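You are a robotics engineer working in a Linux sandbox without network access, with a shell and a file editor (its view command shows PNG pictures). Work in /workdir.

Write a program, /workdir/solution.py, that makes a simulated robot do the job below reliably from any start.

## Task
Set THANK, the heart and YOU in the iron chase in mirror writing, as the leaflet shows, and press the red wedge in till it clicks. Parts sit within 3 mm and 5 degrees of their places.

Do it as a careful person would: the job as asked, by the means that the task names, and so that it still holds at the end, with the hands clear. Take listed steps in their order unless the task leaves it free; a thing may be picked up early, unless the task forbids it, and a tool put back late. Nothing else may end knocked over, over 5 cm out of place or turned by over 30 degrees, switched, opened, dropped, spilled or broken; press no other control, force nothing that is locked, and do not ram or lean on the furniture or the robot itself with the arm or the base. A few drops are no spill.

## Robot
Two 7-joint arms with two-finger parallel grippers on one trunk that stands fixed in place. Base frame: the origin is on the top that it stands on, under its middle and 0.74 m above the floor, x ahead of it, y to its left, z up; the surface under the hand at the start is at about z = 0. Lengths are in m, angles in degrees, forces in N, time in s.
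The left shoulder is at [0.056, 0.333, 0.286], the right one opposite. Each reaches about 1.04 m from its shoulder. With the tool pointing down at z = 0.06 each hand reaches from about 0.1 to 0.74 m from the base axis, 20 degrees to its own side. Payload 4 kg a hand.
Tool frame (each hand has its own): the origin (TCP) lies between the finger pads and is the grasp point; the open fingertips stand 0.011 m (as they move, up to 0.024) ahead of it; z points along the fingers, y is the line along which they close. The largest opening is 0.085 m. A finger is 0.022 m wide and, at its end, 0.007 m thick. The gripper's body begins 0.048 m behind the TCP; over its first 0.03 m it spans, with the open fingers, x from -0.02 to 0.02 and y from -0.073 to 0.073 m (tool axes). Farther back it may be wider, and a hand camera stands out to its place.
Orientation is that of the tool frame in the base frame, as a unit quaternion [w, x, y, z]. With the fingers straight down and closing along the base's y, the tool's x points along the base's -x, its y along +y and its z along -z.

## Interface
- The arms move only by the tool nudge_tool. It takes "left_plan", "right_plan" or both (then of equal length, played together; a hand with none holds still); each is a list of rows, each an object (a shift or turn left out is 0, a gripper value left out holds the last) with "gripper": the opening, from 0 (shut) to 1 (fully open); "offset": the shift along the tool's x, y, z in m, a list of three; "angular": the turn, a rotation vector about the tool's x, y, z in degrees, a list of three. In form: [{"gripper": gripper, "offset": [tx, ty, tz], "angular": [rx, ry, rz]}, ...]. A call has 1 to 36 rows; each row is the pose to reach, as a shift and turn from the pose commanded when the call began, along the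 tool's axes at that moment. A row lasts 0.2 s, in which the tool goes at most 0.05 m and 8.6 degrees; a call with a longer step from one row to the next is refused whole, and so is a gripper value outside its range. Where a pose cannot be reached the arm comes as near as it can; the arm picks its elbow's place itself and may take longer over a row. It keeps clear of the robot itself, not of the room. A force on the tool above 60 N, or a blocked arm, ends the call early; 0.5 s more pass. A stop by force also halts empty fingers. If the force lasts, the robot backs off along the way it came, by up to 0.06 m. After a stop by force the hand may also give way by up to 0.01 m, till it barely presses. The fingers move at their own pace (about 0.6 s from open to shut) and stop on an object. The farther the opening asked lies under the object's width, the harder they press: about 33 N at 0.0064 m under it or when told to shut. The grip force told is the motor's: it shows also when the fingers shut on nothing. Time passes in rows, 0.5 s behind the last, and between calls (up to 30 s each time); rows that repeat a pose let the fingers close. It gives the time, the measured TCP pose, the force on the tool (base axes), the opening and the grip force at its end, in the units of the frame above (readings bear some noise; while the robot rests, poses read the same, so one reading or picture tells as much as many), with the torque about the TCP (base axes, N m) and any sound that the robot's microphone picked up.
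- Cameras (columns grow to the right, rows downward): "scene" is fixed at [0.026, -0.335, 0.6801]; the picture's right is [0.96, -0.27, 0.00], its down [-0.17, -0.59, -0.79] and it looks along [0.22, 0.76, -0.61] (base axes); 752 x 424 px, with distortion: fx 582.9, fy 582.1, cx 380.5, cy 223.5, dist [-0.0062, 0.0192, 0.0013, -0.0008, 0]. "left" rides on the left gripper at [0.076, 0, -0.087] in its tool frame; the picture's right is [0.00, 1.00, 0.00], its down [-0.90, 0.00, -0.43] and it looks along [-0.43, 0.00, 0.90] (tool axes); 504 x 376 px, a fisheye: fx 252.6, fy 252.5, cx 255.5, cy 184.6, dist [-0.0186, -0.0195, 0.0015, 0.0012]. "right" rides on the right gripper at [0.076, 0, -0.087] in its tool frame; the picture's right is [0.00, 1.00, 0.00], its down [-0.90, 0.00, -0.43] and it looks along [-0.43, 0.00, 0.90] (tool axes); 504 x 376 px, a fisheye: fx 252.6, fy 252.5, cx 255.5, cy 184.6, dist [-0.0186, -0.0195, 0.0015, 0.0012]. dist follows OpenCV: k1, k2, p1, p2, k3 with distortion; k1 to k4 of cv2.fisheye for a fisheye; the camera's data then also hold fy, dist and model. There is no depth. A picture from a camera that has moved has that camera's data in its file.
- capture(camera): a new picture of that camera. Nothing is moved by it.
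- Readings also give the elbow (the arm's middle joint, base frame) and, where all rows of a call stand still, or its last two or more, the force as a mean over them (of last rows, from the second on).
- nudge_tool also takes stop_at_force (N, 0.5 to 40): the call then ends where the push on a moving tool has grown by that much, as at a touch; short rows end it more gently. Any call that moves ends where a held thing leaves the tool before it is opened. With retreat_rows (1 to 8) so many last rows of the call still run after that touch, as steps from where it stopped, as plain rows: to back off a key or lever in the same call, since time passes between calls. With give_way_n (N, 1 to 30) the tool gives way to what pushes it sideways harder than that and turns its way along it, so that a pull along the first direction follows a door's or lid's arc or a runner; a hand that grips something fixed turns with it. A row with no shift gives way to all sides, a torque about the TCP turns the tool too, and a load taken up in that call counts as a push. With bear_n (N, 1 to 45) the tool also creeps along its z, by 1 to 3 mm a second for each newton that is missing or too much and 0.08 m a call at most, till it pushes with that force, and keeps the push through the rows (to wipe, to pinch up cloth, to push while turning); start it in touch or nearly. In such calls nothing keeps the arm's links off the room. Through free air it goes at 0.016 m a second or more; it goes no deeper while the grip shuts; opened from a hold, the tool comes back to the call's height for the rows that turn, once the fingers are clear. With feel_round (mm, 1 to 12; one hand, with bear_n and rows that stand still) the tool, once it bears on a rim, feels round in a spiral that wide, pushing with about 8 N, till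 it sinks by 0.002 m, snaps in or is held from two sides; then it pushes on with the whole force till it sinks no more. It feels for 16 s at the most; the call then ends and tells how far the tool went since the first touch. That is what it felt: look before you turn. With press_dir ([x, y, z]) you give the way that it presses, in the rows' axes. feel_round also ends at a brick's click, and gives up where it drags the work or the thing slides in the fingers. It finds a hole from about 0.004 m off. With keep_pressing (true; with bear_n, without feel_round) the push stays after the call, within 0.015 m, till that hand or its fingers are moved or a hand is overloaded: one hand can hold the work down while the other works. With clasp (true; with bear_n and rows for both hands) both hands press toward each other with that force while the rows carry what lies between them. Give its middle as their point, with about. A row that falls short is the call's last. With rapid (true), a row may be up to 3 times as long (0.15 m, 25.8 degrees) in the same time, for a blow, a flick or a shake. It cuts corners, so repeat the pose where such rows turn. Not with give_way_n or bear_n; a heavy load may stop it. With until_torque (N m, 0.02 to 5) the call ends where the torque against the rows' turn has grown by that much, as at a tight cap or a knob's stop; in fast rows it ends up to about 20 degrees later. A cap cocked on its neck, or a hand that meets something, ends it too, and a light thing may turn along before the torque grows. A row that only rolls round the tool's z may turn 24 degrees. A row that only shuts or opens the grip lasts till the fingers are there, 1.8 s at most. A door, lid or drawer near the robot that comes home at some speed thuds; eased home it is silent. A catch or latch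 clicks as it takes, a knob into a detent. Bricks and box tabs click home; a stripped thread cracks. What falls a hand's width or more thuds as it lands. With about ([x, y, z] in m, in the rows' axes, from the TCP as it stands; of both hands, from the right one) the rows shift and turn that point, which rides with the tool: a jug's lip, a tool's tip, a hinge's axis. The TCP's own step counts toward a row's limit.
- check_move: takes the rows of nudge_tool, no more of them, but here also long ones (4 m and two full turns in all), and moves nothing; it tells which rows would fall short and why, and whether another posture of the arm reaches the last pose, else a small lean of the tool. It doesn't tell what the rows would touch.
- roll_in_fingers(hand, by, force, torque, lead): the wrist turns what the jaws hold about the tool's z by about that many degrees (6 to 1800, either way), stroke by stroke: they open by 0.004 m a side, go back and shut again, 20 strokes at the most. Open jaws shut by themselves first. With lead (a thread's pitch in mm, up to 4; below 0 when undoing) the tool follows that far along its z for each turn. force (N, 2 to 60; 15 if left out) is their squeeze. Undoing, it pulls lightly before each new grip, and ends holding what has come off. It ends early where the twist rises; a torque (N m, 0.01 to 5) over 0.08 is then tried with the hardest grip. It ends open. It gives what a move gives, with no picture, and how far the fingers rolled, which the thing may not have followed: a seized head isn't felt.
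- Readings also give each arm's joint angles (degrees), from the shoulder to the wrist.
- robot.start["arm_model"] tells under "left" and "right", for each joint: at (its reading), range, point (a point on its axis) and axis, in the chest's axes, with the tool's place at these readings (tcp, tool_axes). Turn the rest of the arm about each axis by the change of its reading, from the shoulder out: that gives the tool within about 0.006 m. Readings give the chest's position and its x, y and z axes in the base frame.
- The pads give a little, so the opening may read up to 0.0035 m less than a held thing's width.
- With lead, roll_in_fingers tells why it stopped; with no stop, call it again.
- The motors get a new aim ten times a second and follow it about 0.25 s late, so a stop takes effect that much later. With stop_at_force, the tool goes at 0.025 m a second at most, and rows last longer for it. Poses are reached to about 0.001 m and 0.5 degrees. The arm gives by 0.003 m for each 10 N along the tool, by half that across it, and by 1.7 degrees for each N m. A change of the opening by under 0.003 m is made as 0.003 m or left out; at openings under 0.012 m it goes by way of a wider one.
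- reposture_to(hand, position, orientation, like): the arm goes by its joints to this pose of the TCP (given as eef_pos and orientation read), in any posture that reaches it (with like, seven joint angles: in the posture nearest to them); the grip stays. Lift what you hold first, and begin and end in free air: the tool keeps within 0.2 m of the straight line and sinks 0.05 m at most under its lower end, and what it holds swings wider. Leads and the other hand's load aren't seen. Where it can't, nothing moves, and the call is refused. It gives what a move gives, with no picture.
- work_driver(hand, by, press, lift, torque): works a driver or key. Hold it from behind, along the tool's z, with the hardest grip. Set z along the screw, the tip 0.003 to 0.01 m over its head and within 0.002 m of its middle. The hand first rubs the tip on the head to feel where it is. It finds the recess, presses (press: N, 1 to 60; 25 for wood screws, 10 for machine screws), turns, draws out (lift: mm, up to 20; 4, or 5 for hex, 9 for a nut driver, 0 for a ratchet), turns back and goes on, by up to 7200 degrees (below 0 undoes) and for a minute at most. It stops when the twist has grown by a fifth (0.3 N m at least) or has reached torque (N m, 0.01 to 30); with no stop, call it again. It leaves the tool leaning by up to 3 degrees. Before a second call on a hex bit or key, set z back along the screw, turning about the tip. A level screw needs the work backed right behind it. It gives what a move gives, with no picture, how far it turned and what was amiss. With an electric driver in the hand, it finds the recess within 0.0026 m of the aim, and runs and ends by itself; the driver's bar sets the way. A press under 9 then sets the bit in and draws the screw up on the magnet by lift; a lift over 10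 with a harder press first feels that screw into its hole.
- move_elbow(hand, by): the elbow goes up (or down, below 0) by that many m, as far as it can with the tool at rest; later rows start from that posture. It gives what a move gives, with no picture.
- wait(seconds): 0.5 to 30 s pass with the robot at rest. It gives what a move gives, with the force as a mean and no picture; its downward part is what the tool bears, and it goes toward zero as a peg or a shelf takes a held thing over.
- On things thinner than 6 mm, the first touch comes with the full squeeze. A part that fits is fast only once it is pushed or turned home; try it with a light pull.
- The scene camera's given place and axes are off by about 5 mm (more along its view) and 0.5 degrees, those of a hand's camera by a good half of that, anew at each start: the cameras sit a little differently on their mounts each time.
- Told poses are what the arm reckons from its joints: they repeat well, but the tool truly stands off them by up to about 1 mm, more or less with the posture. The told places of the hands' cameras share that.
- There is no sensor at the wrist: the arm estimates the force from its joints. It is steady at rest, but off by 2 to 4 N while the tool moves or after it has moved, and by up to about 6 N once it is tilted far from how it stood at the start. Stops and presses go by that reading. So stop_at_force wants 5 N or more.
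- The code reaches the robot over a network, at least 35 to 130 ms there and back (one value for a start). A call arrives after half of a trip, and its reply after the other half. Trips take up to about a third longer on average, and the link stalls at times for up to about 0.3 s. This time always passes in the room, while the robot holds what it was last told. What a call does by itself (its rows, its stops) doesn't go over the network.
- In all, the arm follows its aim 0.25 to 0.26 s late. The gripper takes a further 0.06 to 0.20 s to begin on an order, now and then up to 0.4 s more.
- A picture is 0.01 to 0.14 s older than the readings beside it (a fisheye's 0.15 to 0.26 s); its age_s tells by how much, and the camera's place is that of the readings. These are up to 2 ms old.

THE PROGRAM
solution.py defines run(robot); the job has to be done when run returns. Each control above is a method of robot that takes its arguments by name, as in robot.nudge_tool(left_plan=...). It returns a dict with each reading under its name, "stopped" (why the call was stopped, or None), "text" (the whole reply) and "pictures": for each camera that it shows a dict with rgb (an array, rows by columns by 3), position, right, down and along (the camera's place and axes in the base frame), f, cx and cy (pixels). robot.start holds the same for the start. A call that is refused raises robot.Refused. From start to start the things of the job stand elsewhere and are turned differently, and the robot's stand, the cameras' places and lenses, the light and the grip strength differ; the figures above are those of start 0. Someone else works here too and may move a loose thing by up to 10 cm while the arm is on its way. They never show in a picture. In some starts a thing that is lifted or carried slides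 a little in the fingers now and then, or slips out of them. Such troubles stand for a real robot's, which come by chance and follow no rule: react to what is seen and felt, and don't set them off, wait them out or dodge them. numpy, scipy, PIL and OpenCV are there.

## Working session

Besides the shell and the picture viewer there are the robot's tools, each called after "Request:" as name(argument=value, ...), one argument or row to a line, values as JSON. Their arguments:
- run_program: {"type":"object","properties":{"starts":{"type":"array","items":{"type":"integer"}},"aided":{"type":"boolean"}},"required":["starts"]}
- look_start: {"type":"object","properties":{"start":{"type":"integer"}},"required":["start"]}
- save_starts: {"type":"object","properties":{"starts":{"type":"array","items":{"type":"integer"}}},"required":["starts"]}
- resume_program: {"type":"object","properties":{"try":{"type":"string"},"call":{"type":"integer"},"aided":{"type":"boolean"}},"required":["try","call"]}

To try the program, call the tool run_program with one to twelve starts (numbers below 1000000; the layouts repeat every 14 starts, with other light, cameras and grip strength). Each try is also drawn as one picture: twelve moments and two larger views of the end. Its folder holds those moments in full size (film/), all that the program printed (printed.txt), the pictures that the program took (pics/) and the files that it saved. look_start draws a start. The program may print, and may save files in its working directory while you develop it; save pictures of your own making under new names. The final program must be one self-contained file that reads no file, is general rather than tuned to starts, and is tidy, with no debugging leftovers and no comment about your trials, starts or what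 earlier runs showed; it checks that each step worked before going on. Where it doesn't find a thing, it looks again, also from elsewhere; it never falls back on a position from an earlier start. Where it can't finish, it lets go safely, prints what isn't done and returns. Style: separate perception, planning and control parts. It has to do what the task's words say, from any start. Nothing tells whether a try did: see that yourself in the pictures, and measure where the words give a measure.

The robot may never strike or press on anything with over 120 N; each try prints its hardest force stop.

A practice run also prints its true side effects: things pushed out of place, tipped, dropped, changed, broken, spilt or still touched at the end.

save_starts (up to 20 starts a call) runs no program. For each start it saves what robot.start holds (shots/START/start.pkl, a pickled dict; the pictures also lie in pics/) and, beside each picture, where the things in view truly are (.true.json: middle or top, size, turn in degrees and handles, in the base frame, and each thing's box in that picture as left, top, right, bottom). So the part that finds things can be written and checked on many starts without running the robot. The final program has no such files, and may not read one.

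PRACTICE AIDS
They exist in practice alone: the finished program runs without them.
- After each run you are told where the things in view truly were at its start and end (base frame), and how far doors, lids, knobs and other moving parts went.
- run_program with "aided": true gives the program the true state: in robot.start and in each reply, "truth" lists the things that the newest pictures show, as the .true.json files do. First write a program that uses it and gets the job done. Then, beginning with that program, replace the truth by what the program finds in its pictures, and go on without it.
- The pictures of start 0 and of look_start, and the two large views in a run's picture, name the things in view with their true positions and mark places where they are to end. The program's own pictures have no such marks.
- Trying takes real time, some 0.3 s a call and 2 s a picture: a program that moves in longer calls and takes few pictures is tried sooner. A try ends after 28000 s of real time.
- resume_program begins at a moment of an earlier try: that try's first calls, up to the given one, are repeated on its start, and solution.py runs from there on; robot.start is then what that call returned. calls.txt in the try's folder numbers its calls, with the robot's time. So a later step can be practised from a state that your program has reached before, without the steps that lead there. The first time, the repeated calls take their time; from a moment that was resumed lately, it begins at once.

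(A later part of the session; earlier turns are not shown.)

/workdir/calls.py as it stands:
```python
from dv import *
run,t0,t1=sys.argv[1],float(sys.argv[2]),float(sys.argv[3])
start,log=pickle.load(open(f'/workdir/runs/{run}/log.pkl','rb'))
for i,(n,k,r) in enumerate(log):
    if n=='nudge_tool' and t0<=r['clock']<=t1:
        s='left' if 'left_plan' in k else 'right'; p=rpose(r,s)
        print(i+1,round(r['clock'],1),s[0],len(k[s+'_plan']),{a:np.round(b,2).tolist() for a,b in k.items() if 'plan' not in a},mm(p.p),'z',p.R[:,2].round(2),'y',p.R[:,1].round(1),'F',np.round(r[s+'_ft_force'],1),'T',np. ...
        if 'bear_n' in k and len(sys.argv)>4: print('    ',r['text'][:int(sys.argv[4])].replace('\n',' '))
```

Request:
run_program(
  starts=[48,52,55,62,69,57,63,56],
)

```text
start 48: the program ran to its end; ended at 731 s after 485 calls; force stops 0; side effects: none; picture: runs/017_start48/film.png
truly, at the start (base frame, m): letter t block middle [0.18, -0.043, 0.012], turned 58.0 degrees; letter h block middle [0.21, 0.142, 0.021], turned -98.0 degrees; letter a block middle [0.2, 0.249, 0.021], turned -159.0 degrees; letter n block middle [0.163, 0.448, 0.021], turned 167.0 degrees; letter k block middle [0.135, 0.382, 0.011], turned 38.0 degrees; heart block middle [0.349, 0.416, 0.021], turned -65.0 degrees; letter y block middle [0.242, 0.458, 0.021], turned 41.0 degrees; letter o block middle [0.328, 0.6, 0.021], turned -102.0 degrees; letter u block middle [0.163, 0.156, 0.021], turned 138.0 degrees; locking wedge middle [0.388, 0.0, 0.019], turned -139.0 degrees; letter e block middle [0.261, 0.555, 0.021], turned -2.0 degrees; crystal middle [0.754, 0.631, 0.18], turned -126.0 degrees; crystal middle [0.756, 0.556, 0.17], turned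 -65.0 degrees; letter s block middle [0.326, 0.115, 0.021], turned -87.0 degrees; pebble middle [0.722, 0.781, 0.199], turned -150.0 degrees; pebble middle [0.722, 0.78, 0.182], turned 140.0 degrees
truly, at the end (base frame, m): letter t block middle [0.257, 0.202, 0.026], turned -90.0 degrees; letter h block middle [0.257, 0.222, 0.026], turned -90.0 degrees; letter a block middle [0.257, 0.245, 0.026], turned -90.0 degrees; letter n block middle [0.257, 0.267, 0.026], turned 90.0 degrees; letter k block middle [0.257, 0.289, 0.026], turned -90.0 degrees; heart block middle [0.256, 0.312, 0.026], turned -90.0 degrees; letter y block middle [0.256, 0.336, 0.026], turned -90.0 degrees; letter o block middle [0.256, 0.358, 0.026], turned -90.0 degrees; letter u block middle [0.256, 0.378, 0.026], turned -90.0 degrees; locking wedge middle [0.256, 0.398, 0.024], turned -90.0 degrees; yellow rainbow t-shirt middle [0.294, -0.249, 0.033], its own corners (two of the hem, then the upper outer ends) [[0.228, -0.252, 0.002], [0.284, -0.254, 0.001], [0.322, -0.347, 0.001], [0.236, -0.171, 0.006]], the middle of its top edge [0.377, -0.255, 0.002], 20% lying open; letter e block middle [0.261, 0.555, 0.021], turned -2.0 degrees; iron chase middle [0.257, 0.3, 0.017], turned -90.0 degrees; wood type project board middle [0.276, 0.3, 0.005], turned -90.0 degrees
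The line is set and the wedge has clicked in.

start 52: the program crashed; ended at 1413 s after 801 calls; force stops 0; side effects: none; picture: runs/017_start52/film.png
truly, at the start (base frame, m): letter t block middle [0.202, 0.071, 0.021], turned 148.0 degrees; letter h block middle [0.302, 0.071, 0.021], turned -5.0 degrees; letter a block middle [0.201, 0.146, 0.021], turned -155.0 degrees; letter n block middle [0.169, 0.35, 0.021], turned 18.0 degrees; letter k block middle [0.161, 0.294, 0.021], turned -99.0 degrees; heart block middle [0.355, 0.475, 0.021], turned 142.0 degrees; letter y block middle [0.39, 0.619, 0.018], turned -150.0 degrees; letter o block middle [0.236, 0.483, 0.021], turned -161.0 degrees; letter u block middle [0.295, -0.035, 0.01], turned -56.0 degrees; locking wedge middle [0.332, 0.004, 0.019], turned 164.0 degrees; wood type leaflet middle [0.5, 0.3, 0.133], turned -90.0 degrees; letter s block middle [0.326, 0.115, 0.021], turned -87.0 degrees; letter e block middle [0.261, 0.555, 0.021], turned -2.0 degrees; crystal middle [0.756, 0.556, 0.17], turned -65.0 degrees; wood type project board middle [0.276, 0.3, 0.005], turned -90.0 degrees; iron chase middle [0.256, 0.3, 0.017], turned -90.0 degrees
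truly, at the end (base frame, m): letter t block middle [0.248, 0.101, 0.021], turned -59.0 degrees; letter h block middle [0.186, 0.151, 0.021], turned 103.0 degrees; letter a block middle [0.254, 0.228, 0.026], turned -79.0 degrees; letter n block middle [0.249, 0.257, 0.026], turned 101.0 degrees; letter k block middle [0.244, 0.279, 0.026], turned -79.0 degrees; heart block middle [0.24, 0.302, 0.026], turned -79.0 degrees; letter y block middle [0.236, 0.326, 0.026], turned -79.0 degrees; letter o block middle [0.231, 0.347, 0.026], turned 101.0 degrees; letter u block middle [0.228, 0.367, 0.026], turned -79.0 degrees; locking wedge middle [0.224, 0.386, 0.026], turned -79.0 degrees; iron chase middle [0.243, 0.289, 0.017], turned -79.0 degrees; wood type project board middle [0.276, 0.3, 0.005], turned -90.0 degrees; letter s block middle [0.326, 0.115, 0.021], turned -87.0 degrees; wood type leaflet middle [0.5, 0.3, 0.133], turned -90.0 degrees; letter e block middle [0.261, 0.555, 0.021], turned -2.0 degrees
The grasp of T missed.
Going on after a mishap: the chase isn't where it was.
Traceback (most recent call last):
  File "solution.py", line 2122, in run
    try: _run(r)
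         ~~~~^^^
  File "solution.py", line 2055, in run
    job.do()
    ~~~~~~^^
  File "solution.py", line 1867, in do
    if self.next_action():
       ~~~~~~~~~~~~~~~~^^
  File "solution.py", line 1880, in next_action
    self.survey()
    ~~~~~~~~~~~^^
  File "solution.py", line 1944, in survey
    if (view := hands.view_from(*station, 0.21, 50 * DEG, [side]))]
                ~~~~~~~~~~~~~~~^^^^^^^^^^^^^^^^^^^^^^^^^^^^^^^^^^
  File "solution.py", line 1622, in view_from
    for side, pose in viewpoints(point, direction, distance, leeway, obstacles(self.scene), sides)[:12]:
                                                                     ~~~~~~~~~^^^^^^^^^^^^
  File "solution.py", line 1242, in obstacles
    pieces = [other.fit.box.grown(0 if scene.is_set(other) else 2 * MM if other.read else 3.5 * MM)
                                       ~~~~~~~~~~~~^^^^^^^
  File "solution.py", line 982, in is_set
    slot = self.slot(piece.name)
  File "solution.py", line 977, in slot
    return self.chase * Pose((x, 0, CHASE_FLOOR + half[2]))
           ~~~~~~~~~~~^~~~~~~~~~~~~~~~~~~~~~~~~~~~~~~~~~~~~
TypeError: unsupported operand type(s) for *: 'NoneType' and 'Pose'

start 55: the program crashed; ended at 468 s after 317 calls; force stops 0; side effects: type o is still touched; picture: runs/017_start55/film.png
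truly, at the start (base frame, m): letter t block middle [0.16, 0.035, 0.021], turned 139.0 degrees; letter h block middle [0.228, 0.087, 0.021], turned 27.0 degrees; letter a block middle [0.319, -0.007, 0.021], turned -105.0 degrees; letter n block middle [0.18, 0.623, 0.017], turned -135.0 degrees; letter k block middle [0.174, 0.355, 0.021], turned -33.0 degrees; heart block middle [0.329, 0.436, 0.021], turned 150.0 degrees; letter y block middle [0.323, 0.598, 0.021], turned 159.0 degrees; letter o block middle [0.165, 0.411, 0.021], turned 71.0 degrees; letter u block middle [0.194, 0.266, 0.021], turned -106.0 degrees; locking wedge middle [0.189, 0.172, 0.019], turned 132.0 degrees; wood type leaflet middle [0.5, 0.3, 0.133], turned -90.0 degrees; letter s block middle [0.326, 0.115, 0.021], turned -87.0 degrees; letter e block middle [0.261, 0.555, 0.021], turned -2.0 degrees; crystal middle [0.757, 0.441, 0.167], turned -157.0 degrees; iron chase middle [0.256, 0.3, 0.017], turned -90.0 degrees; crystal middle [0.756, 0.556, 0.17], turned -65.0 degrees
truly, at the end (base frame, m): letter t block middle [0.256, 0.202, 0.026], turned -90.0 degrees; letter h block middle [0.256, 0.222, 0.026], turned 90.0 degrees; letter a block middle [0.256, 0.244, 0.026], turned -90.0 degrees; letter n block middle [0.256, 0.267, 0.026], turned 90.0 degrees; letter k block middle [0.256, 0.288, 0.026], turned -90.0 degrees; heart block middle [0.256, 0.312, 0.026], turned -90.0 degrees; letter y block middle [0.256, 0.336, 0.026], turned -90.0 degrees; letter o block middle [0.257, 0.358, 0.066], turned -91.0 degrees; letter u block middle [0.194, 0.266, 0.021], turned -106.0 degrees; locking wedge middle [0.189, 0.172, 0.019], turned 132.0 degrees; iron chase middle [0.256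, 0.3, 0.017], turned -90.0 degrees; wood type project board middle [0.276, 0.3, 0.005], turned -90.0 degrees; letter e block middle [0.261, 0.555, 0.021], turned -2.0 degrees; wood type leaflet middle [0.5, 0.3, 0.133], turned -90.0 degrees; letter s block middle [0.326, 0.115, 0.021], turned -87.0 degrees
Going on after a mishap: the chase isn't where it was.
Traceback (most recent call last):
  File "solution.py", line 2122, in run
    try: _run(r)
         ~~~~^^^
  File "solution.py", line 2055, in run
    job.do()
    ~~~~~~^^
  File "solution.py", line 1867, in do
    if self.next_action():
       ~~~~~~~~~~~~~~~~^^
  File "solution.py", line 1880, in next_action
    self.survey()
    ~~~~~~~~~~~^^
  File "solution.py", line 1944, in survey
    if (view := hands.view_from(*station, 0.21, 50 * DEG, [side]))]
                ~~~~~~~~~~~~~~~^^^^^^^^^^^^^^^^^^^^^^^^^^^^^^^^^^
  File "solution.py", line 1622, in view_from
    for side, pose in viewpoints(point, direction, distance, leeway, obstacles(self.scene), sides)[:12]:
                                                                     ~~~~~~~~~^^^^^^^^^^^^
  File "solution.py", line 1242, in obstacles
    pieces = [other.fit.box.grown(0 if scene.is_set(other) else 2 * MM if other.read else 3.5 * MM)
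                                       ~~~~~~~~~~~~^^^^^^^
  File "solution.py", line 982, in is_set
    slot = self.slot(piece.name)
  File "solution.py", line 977, in slot
    return self.chase * Pose((x, 0, CHASE_FLOOR + half[2]))
           ~~~~~~~~~~~^~~~~~~~~~~~~~~~~~~~~~~~~~~~~~~~~~~~~
TypeError: unsupported operand type(s) for *: 'NoneType' and 'Pose'

start 62: the program ran to its end; ended at 702 s after 456 calls; force stops 0; side effects: none; picture: runs/017_start62/film.png
truly, at the start (base frame, m): letter t block middle [0.18, -0.043, 0.012], turned 58.0 degrees; letter h block middle [0.21, 0.142, 0.021], turned -98.0 degrees; letter a block middle [0.2, 0.249, 0.021], turned -159.0 degrees; letter n block middle [0.163, 0.448, 0.021], turned 167.0 degrees; letter k block middle [0.135, 0.382, 0.011], turned 38.0 degrees; heart block middle [0.349, 0.416, 0.021], turned -65.0 degrees; letter y block middle [0.242, 0.458, 0.021], turned 41.0 degrees; letter o block middle [0.328, 0.6, 0.021], turned -102.0 degrees; letter u block middle [0.163, 0.156, 0.021], turned 138.0 degrees; locking wedge middle [0.388, 0.0, 0.019], turned -139.0 degrees; letter s block middle [0.326, 0.115, 0.021], turned -87.0 degrees; wood type leaflet middle [0.5, 0.3, 0.133], turned -90.0 degrees; letter e block middle [0.261, 0.555, 0.021], turned -2.0 degrees; wood type project board middle [0.276, 0.3, 0.005], turned -90.0 degrees; iron chase middle [0.256, 0.3, 0.017], turned -90.0 degrees
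truly, at the end (base frame, m): letter t block middle [0.255, 0.202, 0.026], turned -90.0 degrees; letter h block middle [0.255, 0.222, 0.026], turned 90.0 degrees; letter a block middle [0.255, 0.245, 0.026], turned -90.0 degrees; letter n block middle [0.255, 0.267, 0.026], turned 90.0 degrees; letter k block middle [0.255, 0.289, 0.026], turned -90.0 degrees; heart block middle [0.255, 0.312, 0.026], turned -90.0 degrees; letter y block middle [0.255, 0.336, 0.026], turned -90.0 degrees; letter o block middle [0.255, 0.358, 0.026], turned -90.0 degrees; letter u block middle [0.255, 0.378, 0.026], turned -90.0 degrees; locking wedge middle [0.256, 0.398, 0.024], turned -90.0 degrees; yellow rainbow t-shirt middle [0.294, -0.249, 0.033], its own corners (two of the hem, then the upper outer ends) [[0.228, -0.252, 0.002], [0.284, -0.254, 0.001], [0.322, -0.347, 0.001], [0.236, -0.171, 0.006]], the middle of its top edge [0.377, -0.255, 0.002], 20% lying open; letter e block middle [0.261, 0.555, 0.021], turned -2.0 degrees; iron chase middle [0.256, 0.3, 0.017], turned -90.0 degrees; wood type project board middle [0.276, 0.3, 0.005], turned -90.0 degrees
The line is set and the wedge has clicked in.

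start 69: the program ran to its end; ended at 942 s after 635 calls; force stops 3, the hardest at 60 N; side effects: none; picture: runs/017_start69/film.png
truly, at the start (base frame, m): letter t block middle [0.16, 0.035, 0.021], turned 139.0 degrees; letter h block middle [0.228, 0.087, 0.021], turned 27.0 degrees; letter a block middle [0.319, -0.007, 0.021], turned -105.0 degrees; letter n block middle [0.18, 0.623, 0.017], turned -135.0 degrees; letter k block middle [0.174, 0.355, 0.021], turned -33.0 degrees; heart block middle [0.329, 0.436, 0.021], turned 150.0 degrees; letter y block middle [0.323, 0.598, 0.021], turned 159.0 degrees; letter o block middle [0.165, 0.411, 0.021], turned 71.0 degrees; letter u block middle [0.194, 0.266, 0.021], turned -106.0 degrees; locking wedge middle [0.189, 0.172, 0.019], turned 132.0 degrees; letter s block middle [0.326, 0.115, 0.021], turned -87.0 degrees; crystal middle [0.756, 0.556, 0.17], turned -65.0 degrees; crystal middle [0.754, 0.631, 0.18], turned -126.0 degrees; crystal middle [0.757, 0.441, 0.167], turned -157.0 degrees; pebble middle [0.722, 0.781, 0.199], turned -150.0 degrees; pebble middle [0.722, 0.78, 0.182], turned 140.0 degrees
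truly, at the end (base frame, m): letter t block middle [0.256, 0.202, 0.026], turned -90.0 degrees; letter h block middle [0.257, 0.222, 0.026], turned 90.0 degrees; letter a block middle [0.257, 0.244, 0.026], turned -90.0 degrees; letter n block middle [0.256, 0.267, 0.026], turned -90.0 degrees; letter k block middle [0.257, 0.288, 0.026], turned -90.0 degrees; heart block middle [0.257, 0.312, 0.026], turned -90.0 degrees; letter y block middle [0.257, 0.336, 0.026], turned -90.0 degrees; letter o block middle [0.257, 0.358, 0.026], turned -90.0 degrees; letter u block middle [0.257, 0.378, 0.026], turned -90.0 degrees; locking wedge middle [0.257, 0.398, 0.026], turned -90.0 degrees; yellow rainbow t-shirt middle [0.294, -0.249, 0.033], its own corners (two of the hem, then the upper outer ends) [[0.228, -0.252, 0.002], [0.284, -0.254, 0.001], [0.322, -0.347, 0.001], [0.236, -0.171, 0.006]], the middle of its top edge [0.377, -0.255, 0.002], 20% lying open; letter e block middle [0.261, 0.555, 0.021], turned -2.0 degrees; iron chase middle [0.257, 0.3, 0.017], turned -90.0 degrees; wood type project board middle [0.276, 0.3, 0.005], turned -90.0 degrees
Stopped because the wedge doesn't click. Not done: the wedge hasn't clicked.

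start 57: the program ran to its end; ended at 678 s after 482 calls; force stops 0; side effects: none; picture: runs/017_start57/film.png
truly, at the start (base frame, m): letter t block middle [0.233, -0.053, 0.021], turned -177.0 degrees; letter h block middle [0.216, 0.032, 0.021], turned -9.0 degrees; letter a block middle [0.136, -0.009, 0.012], turned 122.0 degrees; letter n block middle [0.129, 0.335, 0.011], turned -51.0 degrees; letter k block middle [0.254, 0.346, 0.021], turned -91.0 degrees; heart block middle [0.333, 0.284, 0.021], turned 132.0 degrees; letter y block middle [0.133, 0.281, 0.014], turned -100.0 degrees; letter o block middle [0.137, 0.178, 0.012], turned -4.0 degrees; letter u block middle [0.201, 0.15, 0.021], turned 71.0 degrees; locking wedge middle [0.162, 0.042, 0.019], turned -9.0 degrees; wood type leaflet middle [0.5, 0.2, 0.133], turned -90.0 degrees; letter s block middle [0.326, 0.015, 0.021], turned -87.0 degrees; letter e block middle [0.261, 0.455, 0.021], turned -2.0 degrees; pebble middle [0.722, 0.681, 0.199], turned -150.0 degrees; pebble middle [0.722, 0.68, 0.182], turned 140.0 degrees; crystal middle [0.754, 0.531, 0.18], turned -126.0 degrees
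truly, at the end (base frame, m): letter t block middle [0.256, 0.103, 0.026], turned -90.0 degrees; letter h block middle [0.256, 0.123, 0.026], turned 90.0 degrees; letter a block middle [0.256, 0.145, 0.026], turned -90.0 degrees; letter n block middle [0.256, 0.168, 0.026], turned -90.0 degrees; letter k block middle [0.256, 0.189, 0.026], turned -90.0 degrees; heart block middle [0.256, 0.213, 0.026], turned -90.0 degrees; letter y block middle [0.256, 0.237, 0.026], turned -90.0 degrees; letter o block middle [0.256, 0.258, 0.026], turned -90.0 degrees; letter u block middle [0.256, 0.279, 0.026], turned -90.0 degrees; locking wedge middle [0.256, 0.299, 0.024], turned 90.0 degrees; yellow rainbow t-shirt middle [0.294, -0.349, 0.033], its own corners (two of the hem, then the upper outer ends) [[0.228, -0.352, 0.002], [0.284, -0.354, 0.001], [0.322, -0.447, 0.001], [0.236, -0.271, 0.006]], the middle of its top edge [0.377, -0.355, 0.002], 20% lying open; letter e block middle [0.261, 0.455, 0.021], turned -2.0 degrees; letter s block middle [0.326, 0.015, 0.021], turned -87.0 degrees
The line is set and the wedge has clicked in.

start 63: the program ran to its end; ended at 875 s after 564 calls; force stops 0; side effects: none; picture: runs/017_start63/film.png
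truly, at the start (base frame, m): letter t block middle [0.242, -0.056, 0.021], turned 24.0 degrees; letter h block middle [0.141, 0.173, 0.016], turned 105.0 degrees; letter a block middle [0.129, 0.058, 0.014], turned -81.0 degrees; letter n block middle [0.211, 0.535, 0.011], turned 120.0 degrees; letter k block middle [0.143, 0.232, 0.012], turned -11.0 degrees; heart block middle [0.334, 0.248, 0.021], turned -132.0 degrees; letter y block middle [0.134, 0.298, 0.011], turned -118.0 degrees; letter o block middle [0.201, 0.389, 0.021], turned 136.0 degrees; letter u block middle [0.241, 0.022, 0.021], turned -71.0 degrees; locking wedge middle [0.131, 0.097, 0.009], turned 11.0 degrees; letter s block middle [0.326, 0.015, 0.021], turned -87.0 degrees; wood type leaflet middle [0.5, 0.2, 0.133], turned -90.0 degrees; letter e block middle [0.261, 0.455, 0.021], turned -2.0 degrees; iron chase middle [0.256, 0.2, 0.017], turned -90.0 degrees; wood type project board middle [0.276, 0.2, 0.005], turned -90.0 degrees; crystal middle [0.754, 0.531, 0.18], turned -126.0 degrees
truly, at the end (base frame, m): letter t block middle [0.256, 0.102, 0.026], turned -90.0 degrees; letter h block middle [0.256, 0.122, 0.026], turned 90.0 degrees; letter a block middle [0.256, 0.145, 0.026], turned -90.0 degrees; letter n block middle [0.257, 0.167, 0.026], turned 90.0 degrees; letter k block middle [0.257, 0.189, 0.026], turned -90.0 degrees; heart block middle [0.257, 0.212, 0.026], turned -90.0 degrees; letter y block middle [0.257, 0.236, 0.026], turned -90.0 degrees; letter o block middle [0.257, 0.258, 0.026], turned 90.0 degrees; letter u block middle [0.257, 0.278, 0.026], turned -90.0 degrees; locking wedge middle [0.256, 0.298, 0.024], turned -90.0 degrees; yellow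 rainbow t-shirt middle [0.294, -0.349, 0.033], its own corners (two of the hem, then the upper outer ends) [[0.228, -0.352, 0.002], [0.284, -0.354, 0.001], [0.322, -0.447, 0.001], [0.236, -0.271, 0.006]], the middle of its top edge [0.377, -0.355, 0.002], 20% lying open; letter e block middle [0.261, 0.455, 0.021], turned -2.0 degrees; letter s block middle [0.326, 0.015, 0.021], turned -87.0 degrees
Going on after a mishap: A slipped out of the fingers.
The line is set and the wedge has clicked in.

start 56: the program ran to its end; ended at 745 s after 497 calls; force stops 0; side effects: none; picture: runs/017_start56/film.png
truly, at the start (base frame, m): letter t block middle [0.258, -0.004, 0.021], turned 74.0 degrees; letter h block middle [0.144, 0.192, 0.017], turned 111.0 degrees; letter a block middle [0.2, 0.304, 0.021], turned 112.0 degrees; letter n block middle [0.178, 0.461, 0.021], turned -108.0 degrees; letter k block middle [0.391, 0.551, 0.021], turned 169.0 degrees; heart block middle [0.338, 0.459, 0.021], turned 90.0 degrees; letter y block middle [0.272, 0.605, 0.021], turned 177.0 degrees; letter o block middle [0.17, 0.596, 0.021], turned -140.0 degrees; letter u block middle [0.23, 0.119, 0.021], turned 14.0 degrees; locking wedge middle [0.142, 0.136, 0.015], turned 114.0 degrees; letter s block middle [0.326, 0.115, 0.021], turned -87.0 degrees; letter e block middle [0.261, 0.555, 0.021], turned -2.0 degrees; crystal middle [0.754, 0.631, 0.18], turned -126.0 degrees; pebble middle [0.722, 0.781, 0.199], turned -150.0 degrees; pebble middle [0.722, 0.78, 0.182], turned 140.0 degrees; crystal middle [0.756, 0.556, 0.17], turned -65.0 degrees
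truly, at the end (base frame, m): letter t block middle [0.256, 0.203, 0.026], turned -90.0 degrees; letter h block middle [0.256, 0.224, 0.026], turned 90.0 degrees; letter a block middle [0.256, 0.246, 0.026], turned -90.0 degrees; letter n block middle [0.256, 0.268, 0.026], turned 90.0 degrees; letter k block middle [0.256, 0.29, 0.026], turned -90.0 degrees; heart block middle [0.256, 0.313, 0.026], turned -90.0 degrees; letter y block middle [0.256, 0.338, 0.026], turned -90.0 degrees; letter o block middle [0.256, 0.359, 0.026], turned -90.0 degrees; letter u block middle [0.256, 0.379, 0.026], turned -90.0 degrees; locking wedge middle [0.256, 0.4, 0.024], turned -90.0 degrees; yellow rainbow t-shirt middle [0.294, -0.249, 0.033], its own corners (two of the hem, then the upper outer ends) [[0.228, -0.252, 0.002], [0.284, -0.254, 0.001], [0.322, -0.347, 0.001], [0.236, -0.171, 0.006]], the middle of its top edge [0.377, -0.255, 0.002], 20% lying open; letter e block middle [0.261, 0.555, 0.021], turned -2.0 degrees; iron chase middle [0.256, 0.301, 0.017], turned -90.0 degrees; wood type project board middle [0.276, 0.3, 0.005], turned -90.0 degrees
The line is set and the wedge has clicked in.
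```

```bash
cd /workdir; tail -12 runs/017_start55/log.txt | cut -c1-170; echo; grep -h "chase:" runs/017_*/log.txt | awk '{print $NF}' | sed 's/share//' | sort -n | head -30 | tr '\n' ' '; echo; tail -75 runs/017_start69/log.txt | grep -v identify | cut -c1-200
```

```text
442 stopped: left [-0.1, 0.4, 2.3] F[-1.1, -1.0, 2.5] stopped in row 10 (left hand): the force on the tool changed by as much as was asked; the commanded pose now l
442 touch: err[-0.1, 0.4, 0.3] a0.2 F[-1.1, -1.0, 2.5] [] 
446 confirm: O d[0.2, 0.3, -0.0] r[0.0, 0.0, 0.5] miss0.08 vis0.92
446 identify: O[230.0, 105.0, 20.0] up[-0.0, 0.0, 1.0] y-89 L9 n1 miss0.08 rival U 1.13
446 action: --- O pieces S?wEUTHANKhYO
453 step: O[230.0, 105.0, 20.0] up[0.0, 0.0, 1.0] y-89 L9 right w28 tilt 6>6 to O[256.0, 358.0, 26.0] up[0.0, 0.0, 1.0] y-90 L14
457 confirm: O d[-0.0, 0.2, 0.0] r[-0.0, 0.0, -0.0] miss0.28 vis0.97
457 identify: O[231.0, 105.0, 20.0] up[-0.0, 0.0, 1.0] y-90 L9 n2 miss0.18 rival S 1.39
457 identify: heart[263.0, 107.0, 22.0] up[1.0, 0.0, 0.0] y0 L9 n1 miss0.42 rival heart 1.00
464 picked: O err[0.6, 0.8, 0.7] short0.8 w28.1
468 hold: O best[-1.5, 0.0, 2.0] ratio 2.52 firm 33
468 chase: d[0.2, 0.1, 0.0] r[0.0, 0.0, 0.0] share0.38

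0.38 0.46 0.53 0.57 0.57 0.58 0.59 0.59 0.60 0.62 0.62 0.65 0.66 0.67 0.68 0.68 0.69 0.70 0.70 0.70 0.71 0.71 0.73 0.74 0.74 0.74 0.76 0.76 0.76 0.77 
783 hold: wedge best[-3.0, 0.0, 2.0] ratio 1.58 firm 42
787 touch: err[0.1, -0.1, -0.5] a0.3 F[-1.5, 0.1, 2.8] [] 
790 confirm: wedge d[0.0, 0.2, 0.8] r[-0.9, -0.0, 0.0] miss0.03 vis0.96
790 action: --- wedge pieces SETHANKhYOUw?
797 confirm: wedge d[-0.0, -0.3, 0.3] r[2.8, -0.0, 0.0] miss0.03 vis0.91
797 action: --- wedge pieces SETHANKhYOUw?
804 confirm: wedge d[-0.0, -0.9, -0.2] r[-0.0, -0.0, 0.0] miss0.04 vis0.93
804 action: --- wedge pieces SETHANKhYOUw?
811 step: wedge[292.0, 478.0, 18.0] up[1.0, -0.0, 0.0] y90 L9 right w28 tilt 45>45 to wedge[202.0, 119.0, 19.0] up[0.0, 0.0, 1.0] y30 L9
818 confirm: wedge d[0.0, 0.3, -0.2] r[-0.1, 0.0, -0.0] miss0.04 vis1.00
826 picked: wedge err[0.8, -0.4, 0.2] short0.5 w28.0
831 hold: wedge best[-3.0, 0.0, 8.0] ratio 1.44 firm 86
836 stopped: right [0.1, -0.2, 4.2] F[0.8, -1.4, 1.2] stopped in row 10 (right hand): the force on the tool changed by as much as was asked; the commanded pose now 
836 touch: err[0.1, -0.2, 2.2] a0.2 F[0.8, -1.4, 1.2] [] 
840 confirm: wedge d[0.0, -1.0, 0.0] r[-0.0, -0.0, -0.6] miss0.04 vis0.90
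840 action: --- wedge pieces SETHANKhYOUw?
845 confirm: wedge d[0.0, -0.9, -3.8] r[-1.2, 0.0, 0.0] miss0.05 vis0.95
845 action: --- wedge pieces SETHANKhYOUw?
853 confirm: wedge d[0.4, -0.1, 0.0] r[0.0, 0.0, 1.3] miss0.04 vis0.93
853 action: --- wedge pieces SETHANKhYOUw
853 step: wedge[202.0, 118.0, 19.0] up[0.0, 0.0, 1.0] y-149 L9 right w28 tilt 12>12 to wedge[257.0, 396.0, 24.0] up[0.0, 0.0, 1.0] y-90 L14
860 confirm: wedge d[-0.9, 1.0, 0.0] r[0.0, 0.0, -1.9] miss0.03 vis1.00
866 picked: wedge err[0.4, 0.8, 0.4] short0.4 w28.0
870 hold: wedge best[-4.5, 0.0, 12.0] ratio 0.97 firm 82
870 chase: d[-0.2, 0.2, 0.0] r[0.0, 0.0, 0.1] share0.92
875 over rim: err[0.1, 0.0, 0.2] a0.2 F[0.1, 1.6, 2.0] [] 
876 stopped: right [0.2, 0.1, 9.0] F[0.4, 1.6, 0.1] stopped in row 3 (right hand): the force on the tool changed by as much as was asked; the commanded pose now l
876 entry: err[0.2, 0.1, 9.0] a0.3 F[0.4, 1.6, 0.1] [0.0, 0.0] 
877 hold: wedge best[-4.5, 0.0, 12.0] ratio 0.95 firm 82
879 over rim: err[0.1, 0.0, -0.6] a0.3 F[0.9, 2.3, 0.1] [] 
881 entry: err[-0.7, 0.1, 1.4] a0.3 F[-1.0, 1.9, 2.9] [0.0007, 0.0] 
884 unseen: wedge[257.0, 397.0, 24.0] up[-0.0, 0.0, 1.0] y-90 L14
890 on wedge: err[0.3, 0.9, 2.0] a0.3 F[1.7, -1.1, 2.3] [] 
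893 pressed: err[1.1, 4.7, 1.1] a0.9 F[-0.4, -3.6, 19.6] [20.0] 
895 pressed: err[1.5, 7.9, 0.3] a1.8 F[-0.6, -4.3, 29.6] [30.0] 
896 stopped: right [-0.6, 1.9, -9.1] F[-0.7, 1.5, 2.1] stopped in row 3 (right hand): the force on the tool passed its limit at 60 N (the readings are from after the
896 pressed: err[0.9, 9.8, -8.8] a1.8 F[-0.7, 1.5, 2.1] [38.0] 
905 chase: d[0.3, 0.9, 0.0] r[0.0, 0.0, 0.1] share0.59
905 line: T[-1.0, -1.4] H[-0.3, -1.1] A[0.2, -1.3] N[0.1, -1.4] K[0.4, -0.8] heart[0.3, -1.0] Y[0.1, -0.9] O[-0.5, -0.7] U[-0.8, -0.6] wedge[-0.1, -0.1]
916 stopped: right [0.4, 0.2, 2.2] F[-0.3, -1.2, 2.1] stopped in row 5 (right hand): the force on the tool changed by as much as was asked; the commanded pose now l
916 on wedge: err[0.4, 0.2, 2.2] a0.4 F[-0.3, -1.2, 2.1] [] 
918 pressed: err[0.9, 3.3, 1.4] a0.7 F[0.3, -4.9, 19.6] [20.0] 
920 pressed: err[1.3, 5.6, 1.0] a1.3 F[-0.5, -6.0, 29.9] [30.0] 
922 stopped: right [-1.1, 4.5, -9.7] F[0.0, 2.3, 1.9] stopped in row 7 (right hand): the force on the tool passed its limit at 60 N (the readings are from after the
922 pressed: err[0.2, 10.1, -8.7] a1.4 F[0.0, 2.3, 1.9] [38.0] 
931 chase: d[0.1, 0.0, 0.0] r[0.0, 0.0, 0.0] share0.59
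931 line: T[-1.1, -1.4] H[-0.6, -1.2] A[-0.2, -1.1] N[-0.1, -1.4] K[0.2, -0.7] heart[0.2, -0.9] Y[-0.0, -0.7] O[-0.6, -0.4] U[-0.7, -0.4] wedge[-0.1, -0.1]
```

```bash
cd /workdir; cat src/d_fixture.py
```

```text
# ======================================================================================================
# Perception: board, chase and the cameras' true places
# ======================================================================================================

BIAS_SPREAD = np.r_[np.array([1, 1, 2]) * MM, np.full(3, 0.12 * DEG), np.full(3, 0.25 * MM)]


def find_board(views):
    """The board as the large green rectangle on the table, with its y away from the robot; None if not all seen."""
    step = 4 * MM
    points = ground_grid(Pose((0.35, 0, BOARD_TOP)), (0.45, 0.9), step)
    green = cv2.morphologyEx(np.uint8(best_of(views, "green", points) > 0.5), cv2.MORPH_OPEN, np.ones((3, 3)))
    count, labels, stats, _ = cv2.connectedComponentsWithStats(green)
    if count < 2:
        return None
    mat = points[labels == 1 + stats[1:, cv2.CC_STAT_AREA].argmax()]
    centre, size, degrees = cv2.minAreaRect(np.float32(mat[:, :2]))
    if np.abs(np.sort(size)[::-1] - 2 * MAT_HALF).max() > 35 * MM:
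        return None
    yaw = (degrees + 90 * (size[1] > size[0])) * DEG
    return Pose.flat(*centre, yaw if math.sin(yaw) < 0 else yaw + math.pi)


def find_chase(views, board):
    """The chase as the bar that hides the mat, turned by its red marks; None if there is no such bar."""
    step = 3 * MM
    points = ground_grid(board.shifted(UP * (CHASE_RIM + BOARD_TOP) / 2), MAT_HALF, step)
    covered = np.float32(np.nan_to_num(1 - 2 * best_of(views, "green", points)))
    best = (0.55, None)
    for yaw in np.arange(0, 180, 2) * DEG:
        gap = Box(Pose.flat(0, 0, yaw), (*CHASE_HALF, 1)).distance(ground_grid(Pose(), (0.135, 0.135), step))
        bar, ring = gap < 0, (gap > 0) & (gap < 12 * MM)
        score = cv2.filter2D(covered, -1, np.float32(bar / bar.sum() - ring / ring.sum()) / 2,
                             borderType=cv2.BORDER_CONSTANT)
        if score.max() > best[0]:
            best = (score.max(), Pose.flat(*points.reshape(-1, 3)[score.argmax()][:2], board.yaw + yaw))
    if best[1] is None:
        return None
    ways = [best[1], best[1] * Pose.flat(0, 0, math.pi)]
    marks = [np.nansum(best_of(views, "red", ground_grid(way * Pose((-0.098, 0, 0.02)), (0.012, 0.024), step)))
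             for way in ways]
    return ways[np.argmax(marks)] if max(marks) > 2 * min(marks) + 3 else None


def find_leaflet(views, board):
    """The middle of the foot of the pale page that leans back behind the board, with x the way it leans."""
    up, across = np.linspace(0.01, 0.2, 20), np.linspace(-1, 1, 21) * (PAGE_WIDTH / 2 - 5 * MM)
    rim = np.array([(0, s * PAGE_WIDTH / 2, z) for s in (-1, 1) for z in up] + [(0, y, 3 * MM) for y in across])
    outward = np.array([(0, s, 0) for s in (-1, 1) for _ in up] + [(0, 0, -1)] * len(across))

    def contrast(foot, band):
        page = page_frame(foot)
        inner, outer = (page.to_world(rim + k * band * outward) for k in (-1, 1))
        steps = np.concatenate([np.log((view.values(view.brightness, inner) + 10)
                                       / (view.values(view.brightness, outer) + 10)) for view in views])
        return np.nansum(np.clip(steps, -0.5, 0.5))

    behind = board * Pose.flat(0, BOARD_HALF[1], math.pi / 2)
    foot = max((behind * Pose.flat(x, y, 0) for x in np.arange(0, 0.1, 0.015) for y in np.arange(-0.24, 0.25, 0.02)),
               key=lambda foot: contrast(foot, 15 * MM))
    for band in (12 * MM, 8 * MM, 5 * MM, 3 * MM, 3 * MM):
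        foot = max((foot * Pose.flat(*np.multiply(move, band * np.array([0.6, 0.6, 3])))
                    for move in itertools.product((0, -1, 1), repeat=3)), key=lambda foot: contrast(foot, band))
    return foot


def line_samples(across_x, across_y, half, z, step):
    """Points with in-plane normals on lines of constant x and of constant y that span +-half."""
    points, normals = [], []
    for axis, places in enumerate((across_x, across_y)):
        reach = half[1 - axis] - 3 * MM
        for place in places:
            for t in np.linspace(-reach, reach, max(4, int(2 * reach / step))):
                points.append((place, t, z) if axis == 0 else (t, place, z))
                normals.append(np.eye(3)[axis] * (-1 if place < 0 else 1))
    return np.array(points), np.array(normals)


def rectangle_samples(half, z, step):
    return line_samples((-half[0], half[0]), (-half[1], half[1]), half, z, step)


MAT_EDGE = rectangle_samples(MAT_HALF, BOARD_TOP, 8 * MM)
MAT_LINES = line_samples(np.arange(-11, 12) * MAT_GRID, np.arange(-4, 5) * MAT_GRID, MAT_HALF, BOARD_TOP, 11 * MM)
CHASE_OUTER = rectangle_samples(CHASE_HALF, CHASE_RIM, 4 * MM)
CHASE_INNER = rectangle_samples(CHANNEL_HALF, CHASE_RIM, 4 * MM)


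@dataclass
class Edges:
    """Model points of the board or the chase, and where in a view their edges were found."""
    view: View
    points: np.ndarray
    pixels: np.ndarray
    normals: np.ndarray
    sought: int

    def errors(self, body_pose):
        return ((self.view.project(body_pose.to_world(self.points)) - self.pixels) * self.normals).sum(axis=1)


def find_edges(view, pose, samples, kind, reach, wanted):
    """Searches across each sample for a bright line ("ridge"), a step up along its normal ("rise") or any "step"."""
    points, normals = samples
    world, outward = pose.to_world(points), normals @ pose.R.T
    pixels = view.project(world)
    keep = view.shows(world) & (np.linalg.norm(world - view.pose.p, axis=1) < 0.42)
    keep &= wanted(world, outward)
    if not keep.any():
        return Edges(view, points[keep], pixels[keep], pixels[keep], 0)
    points, world, outward, pixels = points[keep], world[keep], outward[keep], pixels[keep]
    along = unit(view.project(world + MM * np.cross(UP, outward)) - pixels)
    across = along[:, ::-1] * (-1, 1)
    across *= np.sign(((view.project(world + MM * outward) - pixels) * across).sum(axis=1))[:, None]
    offsets = np.arange(-reach - 2, reach + 2.1, 0.5)
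    line = pixels[:, None] + offsets[:, None] * across[:, None]
    profile = sum(view.sample(view.brightness, line + k * along[:, None]) for k in range(-3, 4)) / 7
    if kind == "ridge":
        sides = np.stack([profile[:, :-8], profile[:, 8:]])
        response, least = profile[:, 4:-4] - sides.mean(axis=0), 1.5 + 0.6 * np.ptp(sides, axis=0)
    else:
        response = profile[:, 6:-2] - profile[:, 2:-6]
        response, least = np.abs(response) if kind == "step" else response, np.full(response.shape, 7)
    rows, best = np.arange(len(points)), response.argmax(axis=1)
    peak = np.clip(best, 1, response.shape[1] - 2)
    before, top, after = (response[rows, peak + k] for k in (-1, 0, 1))
    good = (peak == best) & (top > least[rows, peak])
    shift = offsets[4:-4][peak] + 0.25 * (before - after) / (before - 2 * top + after - 1e-6)
    return Edges(view, points[good], (pixels + shift[:, None] * across)[good], across[good], len(good))


def board_edges(view, board, reach):
    def on_mat(world, outward, offsets):
        return np.all([view.sample(view.green, view.project(world + k * MM * outward)) > 0.6 for k in offsets], axis=0)

    found = [find_edges(view, board, MAT_EDGE, "rise", reach,
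                        lambda world, outward: on_mat(world, outward, (-4 - reach,)))]
    if reach < 6:
        found.append(find_edges(view, board, MAT_LINES, "ridge", reach,
                                lambda world, outward: on_mat(world, outward, (-3, 3))))
    return found


def chase_edges(view, chase, reach, in_front=()):
    eye = view.pose.p

    def in_sight(world, outward):
        return ~hidden(eye, world, [box.grown(2.5 * MM) for box in in_front])

    def clear_of_foot(world, outward):
        """An outer edge is left out where the foot of its wall shows right beside it."""
        gap = np.linalg.norm(view.project(world - UP * (CHASE_RIM - BOARD_TOP)) - view.project(world), axis=1)
        facing = ((eye - world) * outward).sum(axis=1)
        wide = gap * facing / np.linalg.norm((eye - world)[:, :2], axis=1) > 2 * reach
        return in_sight(world, outward) & ((facing < 0) | wide)

    return [find_edges(view, chase, CHASE_OUTER, "step", reach, clear_of_foot),
            find_edges(view, chase, CHASE_INNER, "rise", reach, in_sight)]


def solve(errors, x, start, spread, scale):
    """Least squares that shrugs off errors well beyond scale and is drawn towards start by 1 per spread."""
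    for _ in range(4):
        now = errors(x)
        slope = np.stack([(errors(x + 1e-3 * step) - now) * 1e3 for step in np.diag(spread)], axis=1)
        weighted = slope.T / (1 + (now / scale) ** 2)
        x = x - spread * np.linalg.solve(weighted @ slope + np.eye(len(x)), weighted @ now + (x - start) / spread)
    return x


def calibrate(views, board, biases):
    """The board, fitted together with the biases of the cameras that took the views; these are set in place."""
    start = np.r_[board.p[:2], board.yaw, np.zeros(np.size(biases))]
    spread = np.r_[0.02, 0.02, 0.1, np.tile(BIAS_SPREAD, len(biases))]
    x = np.r_[start[:3], np.ravel(biases)]

    def errors(x):
        for bias, value in zip(biases, np.split(x[3:], len(biases))):
            bias[:] = value
        return np.concatenate([e.errors(Pose.flat(*x[:3])) for e in edges])

    for reach in (14, 10, 7, 4, 2.5, 2):
        edges = [e for view in views for e in board_edges(view, Pose.flat(*x[:3]), reach)]
        x = solve(errors, x, start, spread, reach / 5)
        misses = np.abs(errors(x))
    return Pose.flat(*x[:3]) if len(misses) > 400 and np.median(misses) < 0.6 else None


def fit_chase(views, chase, in_front, reaches, spread):
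    """The chase fitted to the edges of its rim, and the share of the visible rim that was found there."""
    start = x = np.r_[chase.p[:2], chase.yaw]

    def errors(x):
        return np.concatenate([e.errors(Pose.flat(*x)) for e in edges])

    for reach in reaches:
        edges = [e for view in views for e in chase_edges(view, Pose.flat(*x), reach, in_front)]
        x = solve(errors, x, start, np.array([spread, spread, 10 * spread]), reach / 5)
    return Pose.flat(*x), (np.abs(errors(x)) < 1).sum() / max(20, sum(e.sought for e in edges))
```

```bash
cd /workdir; export OMP_NUM_THREADS=1 OPENBLAS_NUM_THREADS=1; grep -h -A4 "on wedge" runs/01[457]_*/log.txt | grep "on wedge\|pressed" | cut -c1-120; python3 calls.py 017_start69 640 760 | grep -n "bear" | cut -c1-250
```

```text
700 on wedge: err[0.3, -0.0, 1.3] a0.3 F[0.4, 0.0, 2.9] [] 
703 pressed: err[0.6, 1.1, 0.8] a0.5 F[-2.0, -7.4, 19.3] [20.0] 
705 pressed: err[0.3, 0.9, -0.4] a0.5 F[-2.9, -12.8, 30.1] [30.0] snap
609 on wedge: err[0.4, 1.0, 2.6] a0.6 F[-0.8, -1.4, 0.9] [] 
611 pressed: err[0.7, 1.4, 1.4] a0.8 F[-3.3, -9.3, 20.0] [20.0] snap
829 on wedge: err[0.7, 0.5, 2.3] a0.3 F[-1.5, 3.6, 1.8] [] 
831 pressed: err[1.1, 2.2, 0.7] a0.7 F[-1.3, -4.2, 20.1] [20.0] snap
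859 on wedge: err[0.3, 0.1, 1.9] a0.2 F[0.0, 2.4, 0.3] [] 
861 pressed: err[0.8, 2.4, 0.6] a0.5 F[-1.3, -5.2, 20.0] [20.0] snap
595 on wedge: err[-0.0, 1.2, 2.6] a0.2 F[1.3, 0.7, 2.3] [] 
597 pressed: err[-0.1, 2.4, 1.0] a0.3 F[-4.3, -6.9, 21.1] [20.0] snap
882 on wedge: err[0.1, 0.5, 2.0] a0.3 F[-0.4, -2.7, 3.6] [] 
884 pressed: err[0.2, 0.7, 0.6] a0.3 F[-1.5, -8.8, 20.1] [20.0] snap
557 on wedge: err[-0.1, 0.6, 2.4] a0.2 F[0.5, 2.4, 2.1] [] 
559 pressed: err[0.5, 4.2, 1.3] a1.0 F[-1.4, -1.4, 19.4] [20.0] 
561 pressed: err[0.6, 4.7, 0.9] a1.1 F[-2.5, -6.4, 30.3] [30.0] 
563 pressed: err[0.8, 4.9, 0.8] a1.2 F[-3.5, -10.7, 37.7] [38.0] 
584 on wedge: err[-0.4, 0.2, 2.4] a0.2 F[-1.1, 3.4, 2.1] [] 
587 pressed: err[0.1, 1.7, 0.9] a0.4 F[-1.9, -3.8, 18.8] [20.0] snap
619 on wedge: err[0.6, 0.9, 2.2] a0.4 F[0.1, 1.1, 0.4] [] 
621 pressed: err[0.9, 2.6, 0.5] a0.7 F[0.0, -7.3, 19.3] [20.0] snap
782 on wedge: err[0.5, 0.9, 1.9] a0.2 F[0.7, 3.2, 1.2] [] 
784 pressed: err[0.7, 2.3, 0.5] a0.6 F[-1.7, -4.7, 20.4] [20.0] snap
708 on wedge: err[0.4, 0.6, 2.4] a0.3 F[-0.6, -2.7, 3.9] [] 
711 pressed: err[0.1, 1.0, 1.1] a0.3 F[-2.1, -8.1, 20.0] [20.0] snap
594 on wedge: err[-0.6, 1.1, 2.8] a0.1 F[1.2, 0.4, 2.9] [] 
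596 pressed: err[-0.2, 1.4, 1.3] a0.3 F[-1.3, -9.5, 20.7] [20.0] snap
710 on wedge: err[0.2, 0.6, 2.1] a0.1 F[2.0, 1.1, 1.6] [] 
712 pressed: err[0.4, 0.8, 0.7] a0.5 F[0.4, -6.5, 19.8] [20.0] snap
609 on wedge: err[0.0, 0.3, 2.3] a0.3 F[-1.2, 0.5, 2.9] [] 
611 pressed: err[0.9, 4.7, 1.0] a0.9 F[-2.5, -4.8, 19.5] [20.0] 
613 pressed: err[-0.4, 6.8, -9.2] a1.0 F[-5.0, -5.5, 30.3] [30.0] 
696 on wedge: err[-0.4, 1.5, 2.2] a0.5 F[-0.9, 0.2, 4.8] [] 
699 pressed: err[0.0, 3.3, 1.3] a0.8 F[-3.1, -5.4, 20.4] [20.0] 
701 pressed: err[0.2, 3.9, 1.2] a1.0 F[-4.0, -9.8, 30.4] [30.0] 
703 pressed: err[0.3, 4.3, 1.1] a1.1 F[-4.6, -12.8, 38.0] [38.0] 
705 pressed: err[0.3, 4.7, 0.9] a1.2 F[-6.2, -16.1, 44.8] [45.0] 
724 on wedge: err[-0.3, 1.0, 2.2] a0.4 F[-0.2, -0.4, 5.2] [] 
726 pressed: err[-0.2, 1.7, 0.8] a0.8 F[-2.1, -6.5, 19.7] [20.0] snap
655 on wedge: err[-0.4, 0.0, 2.2] a0.3 F[-0.6, -0.5, 1.5] [] 
657 pressed: err[-0.1, 0.2, 1.8] a0.6 F[-2.1, -8.6, 19.7] [20.0] 
659 pressed: err[0.0, 0.7, 0.6] a0.3 F[-3.2, -13.2, 29.9] [30.0] snap
681 on wedge: err[0.9, 0.5, 2.0] a0.4 F[0.0, 0.3, 4.4] [] 
683 pressed: err[1.2, 2.1, 0.8] a0.6 F[-2.4, -5.1, 19.4] [20.0] snap
854 on wedge: err[-0.2, 0.6, 1.7] a0.5 F[0.5, -0.7, 0.4] [] 
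856 pressed: err[-0.1, 0.6, 0.7] a0.3 F[0.2, -6.1, 18.2] [20.0] snap
559 on wedge: err[0.5, 0.9, 2.1] a0.5 F[1.3, -1.1, 4.1] [] 
562 pressed: err[1.6, 4.3, 1.3] a1.0 F[-0.8, -5.0, 20.7] [20.0] 
564 pressed: err[1.8, 6.7, 0.9] a1.6 F[-1.6, -4.8, 29.9] [30.0] 
566 pressed: err[2.5, 9.6, -8.7] a1.6 F[-0.8, 1.8, 2.7] [38.0] 
586 on wedge: err[0.4, 0.8, 10.2] a0.1 F[-0.1, -1.2, 1.6] [] 
890 on wedge: err[0.3, 0.9, 2.0] a0.3 F[1.7, -1.1, 2.3] [] 
893 pressed: err[1.1, 4.7, 1.1] a0.9 F[-0.4, -3.6, 19.6] [20.0] 
895 pressed: err[1.5, 7.9, 0.3] a1.8 F[-0.6, -4.3, 29.6] [30.0] 
896 pressed: err[0.9, 9.8, -8.8] a1.8 F[-0.7, 1.5, 2.1] [38.0] 
916 on wedge: err[0.4, 0.2, 2.2] a0.4 F[-0.3, -1.2, 2.1] [] 
918 pressed: err[0.9, 3.3, 1.4] a0.7 F[0.3, -4.9, 19.6] [20.0] 
920 pressed: err[1.3, 5.6, 1.0] a1.3 F[-0.5, -6.0, 29.9] [30.0] 
922 pressed: err[0.2, 10.1, -8.7] a1.4 F[0.0, 2.3, 1.9] [38.0] 
```

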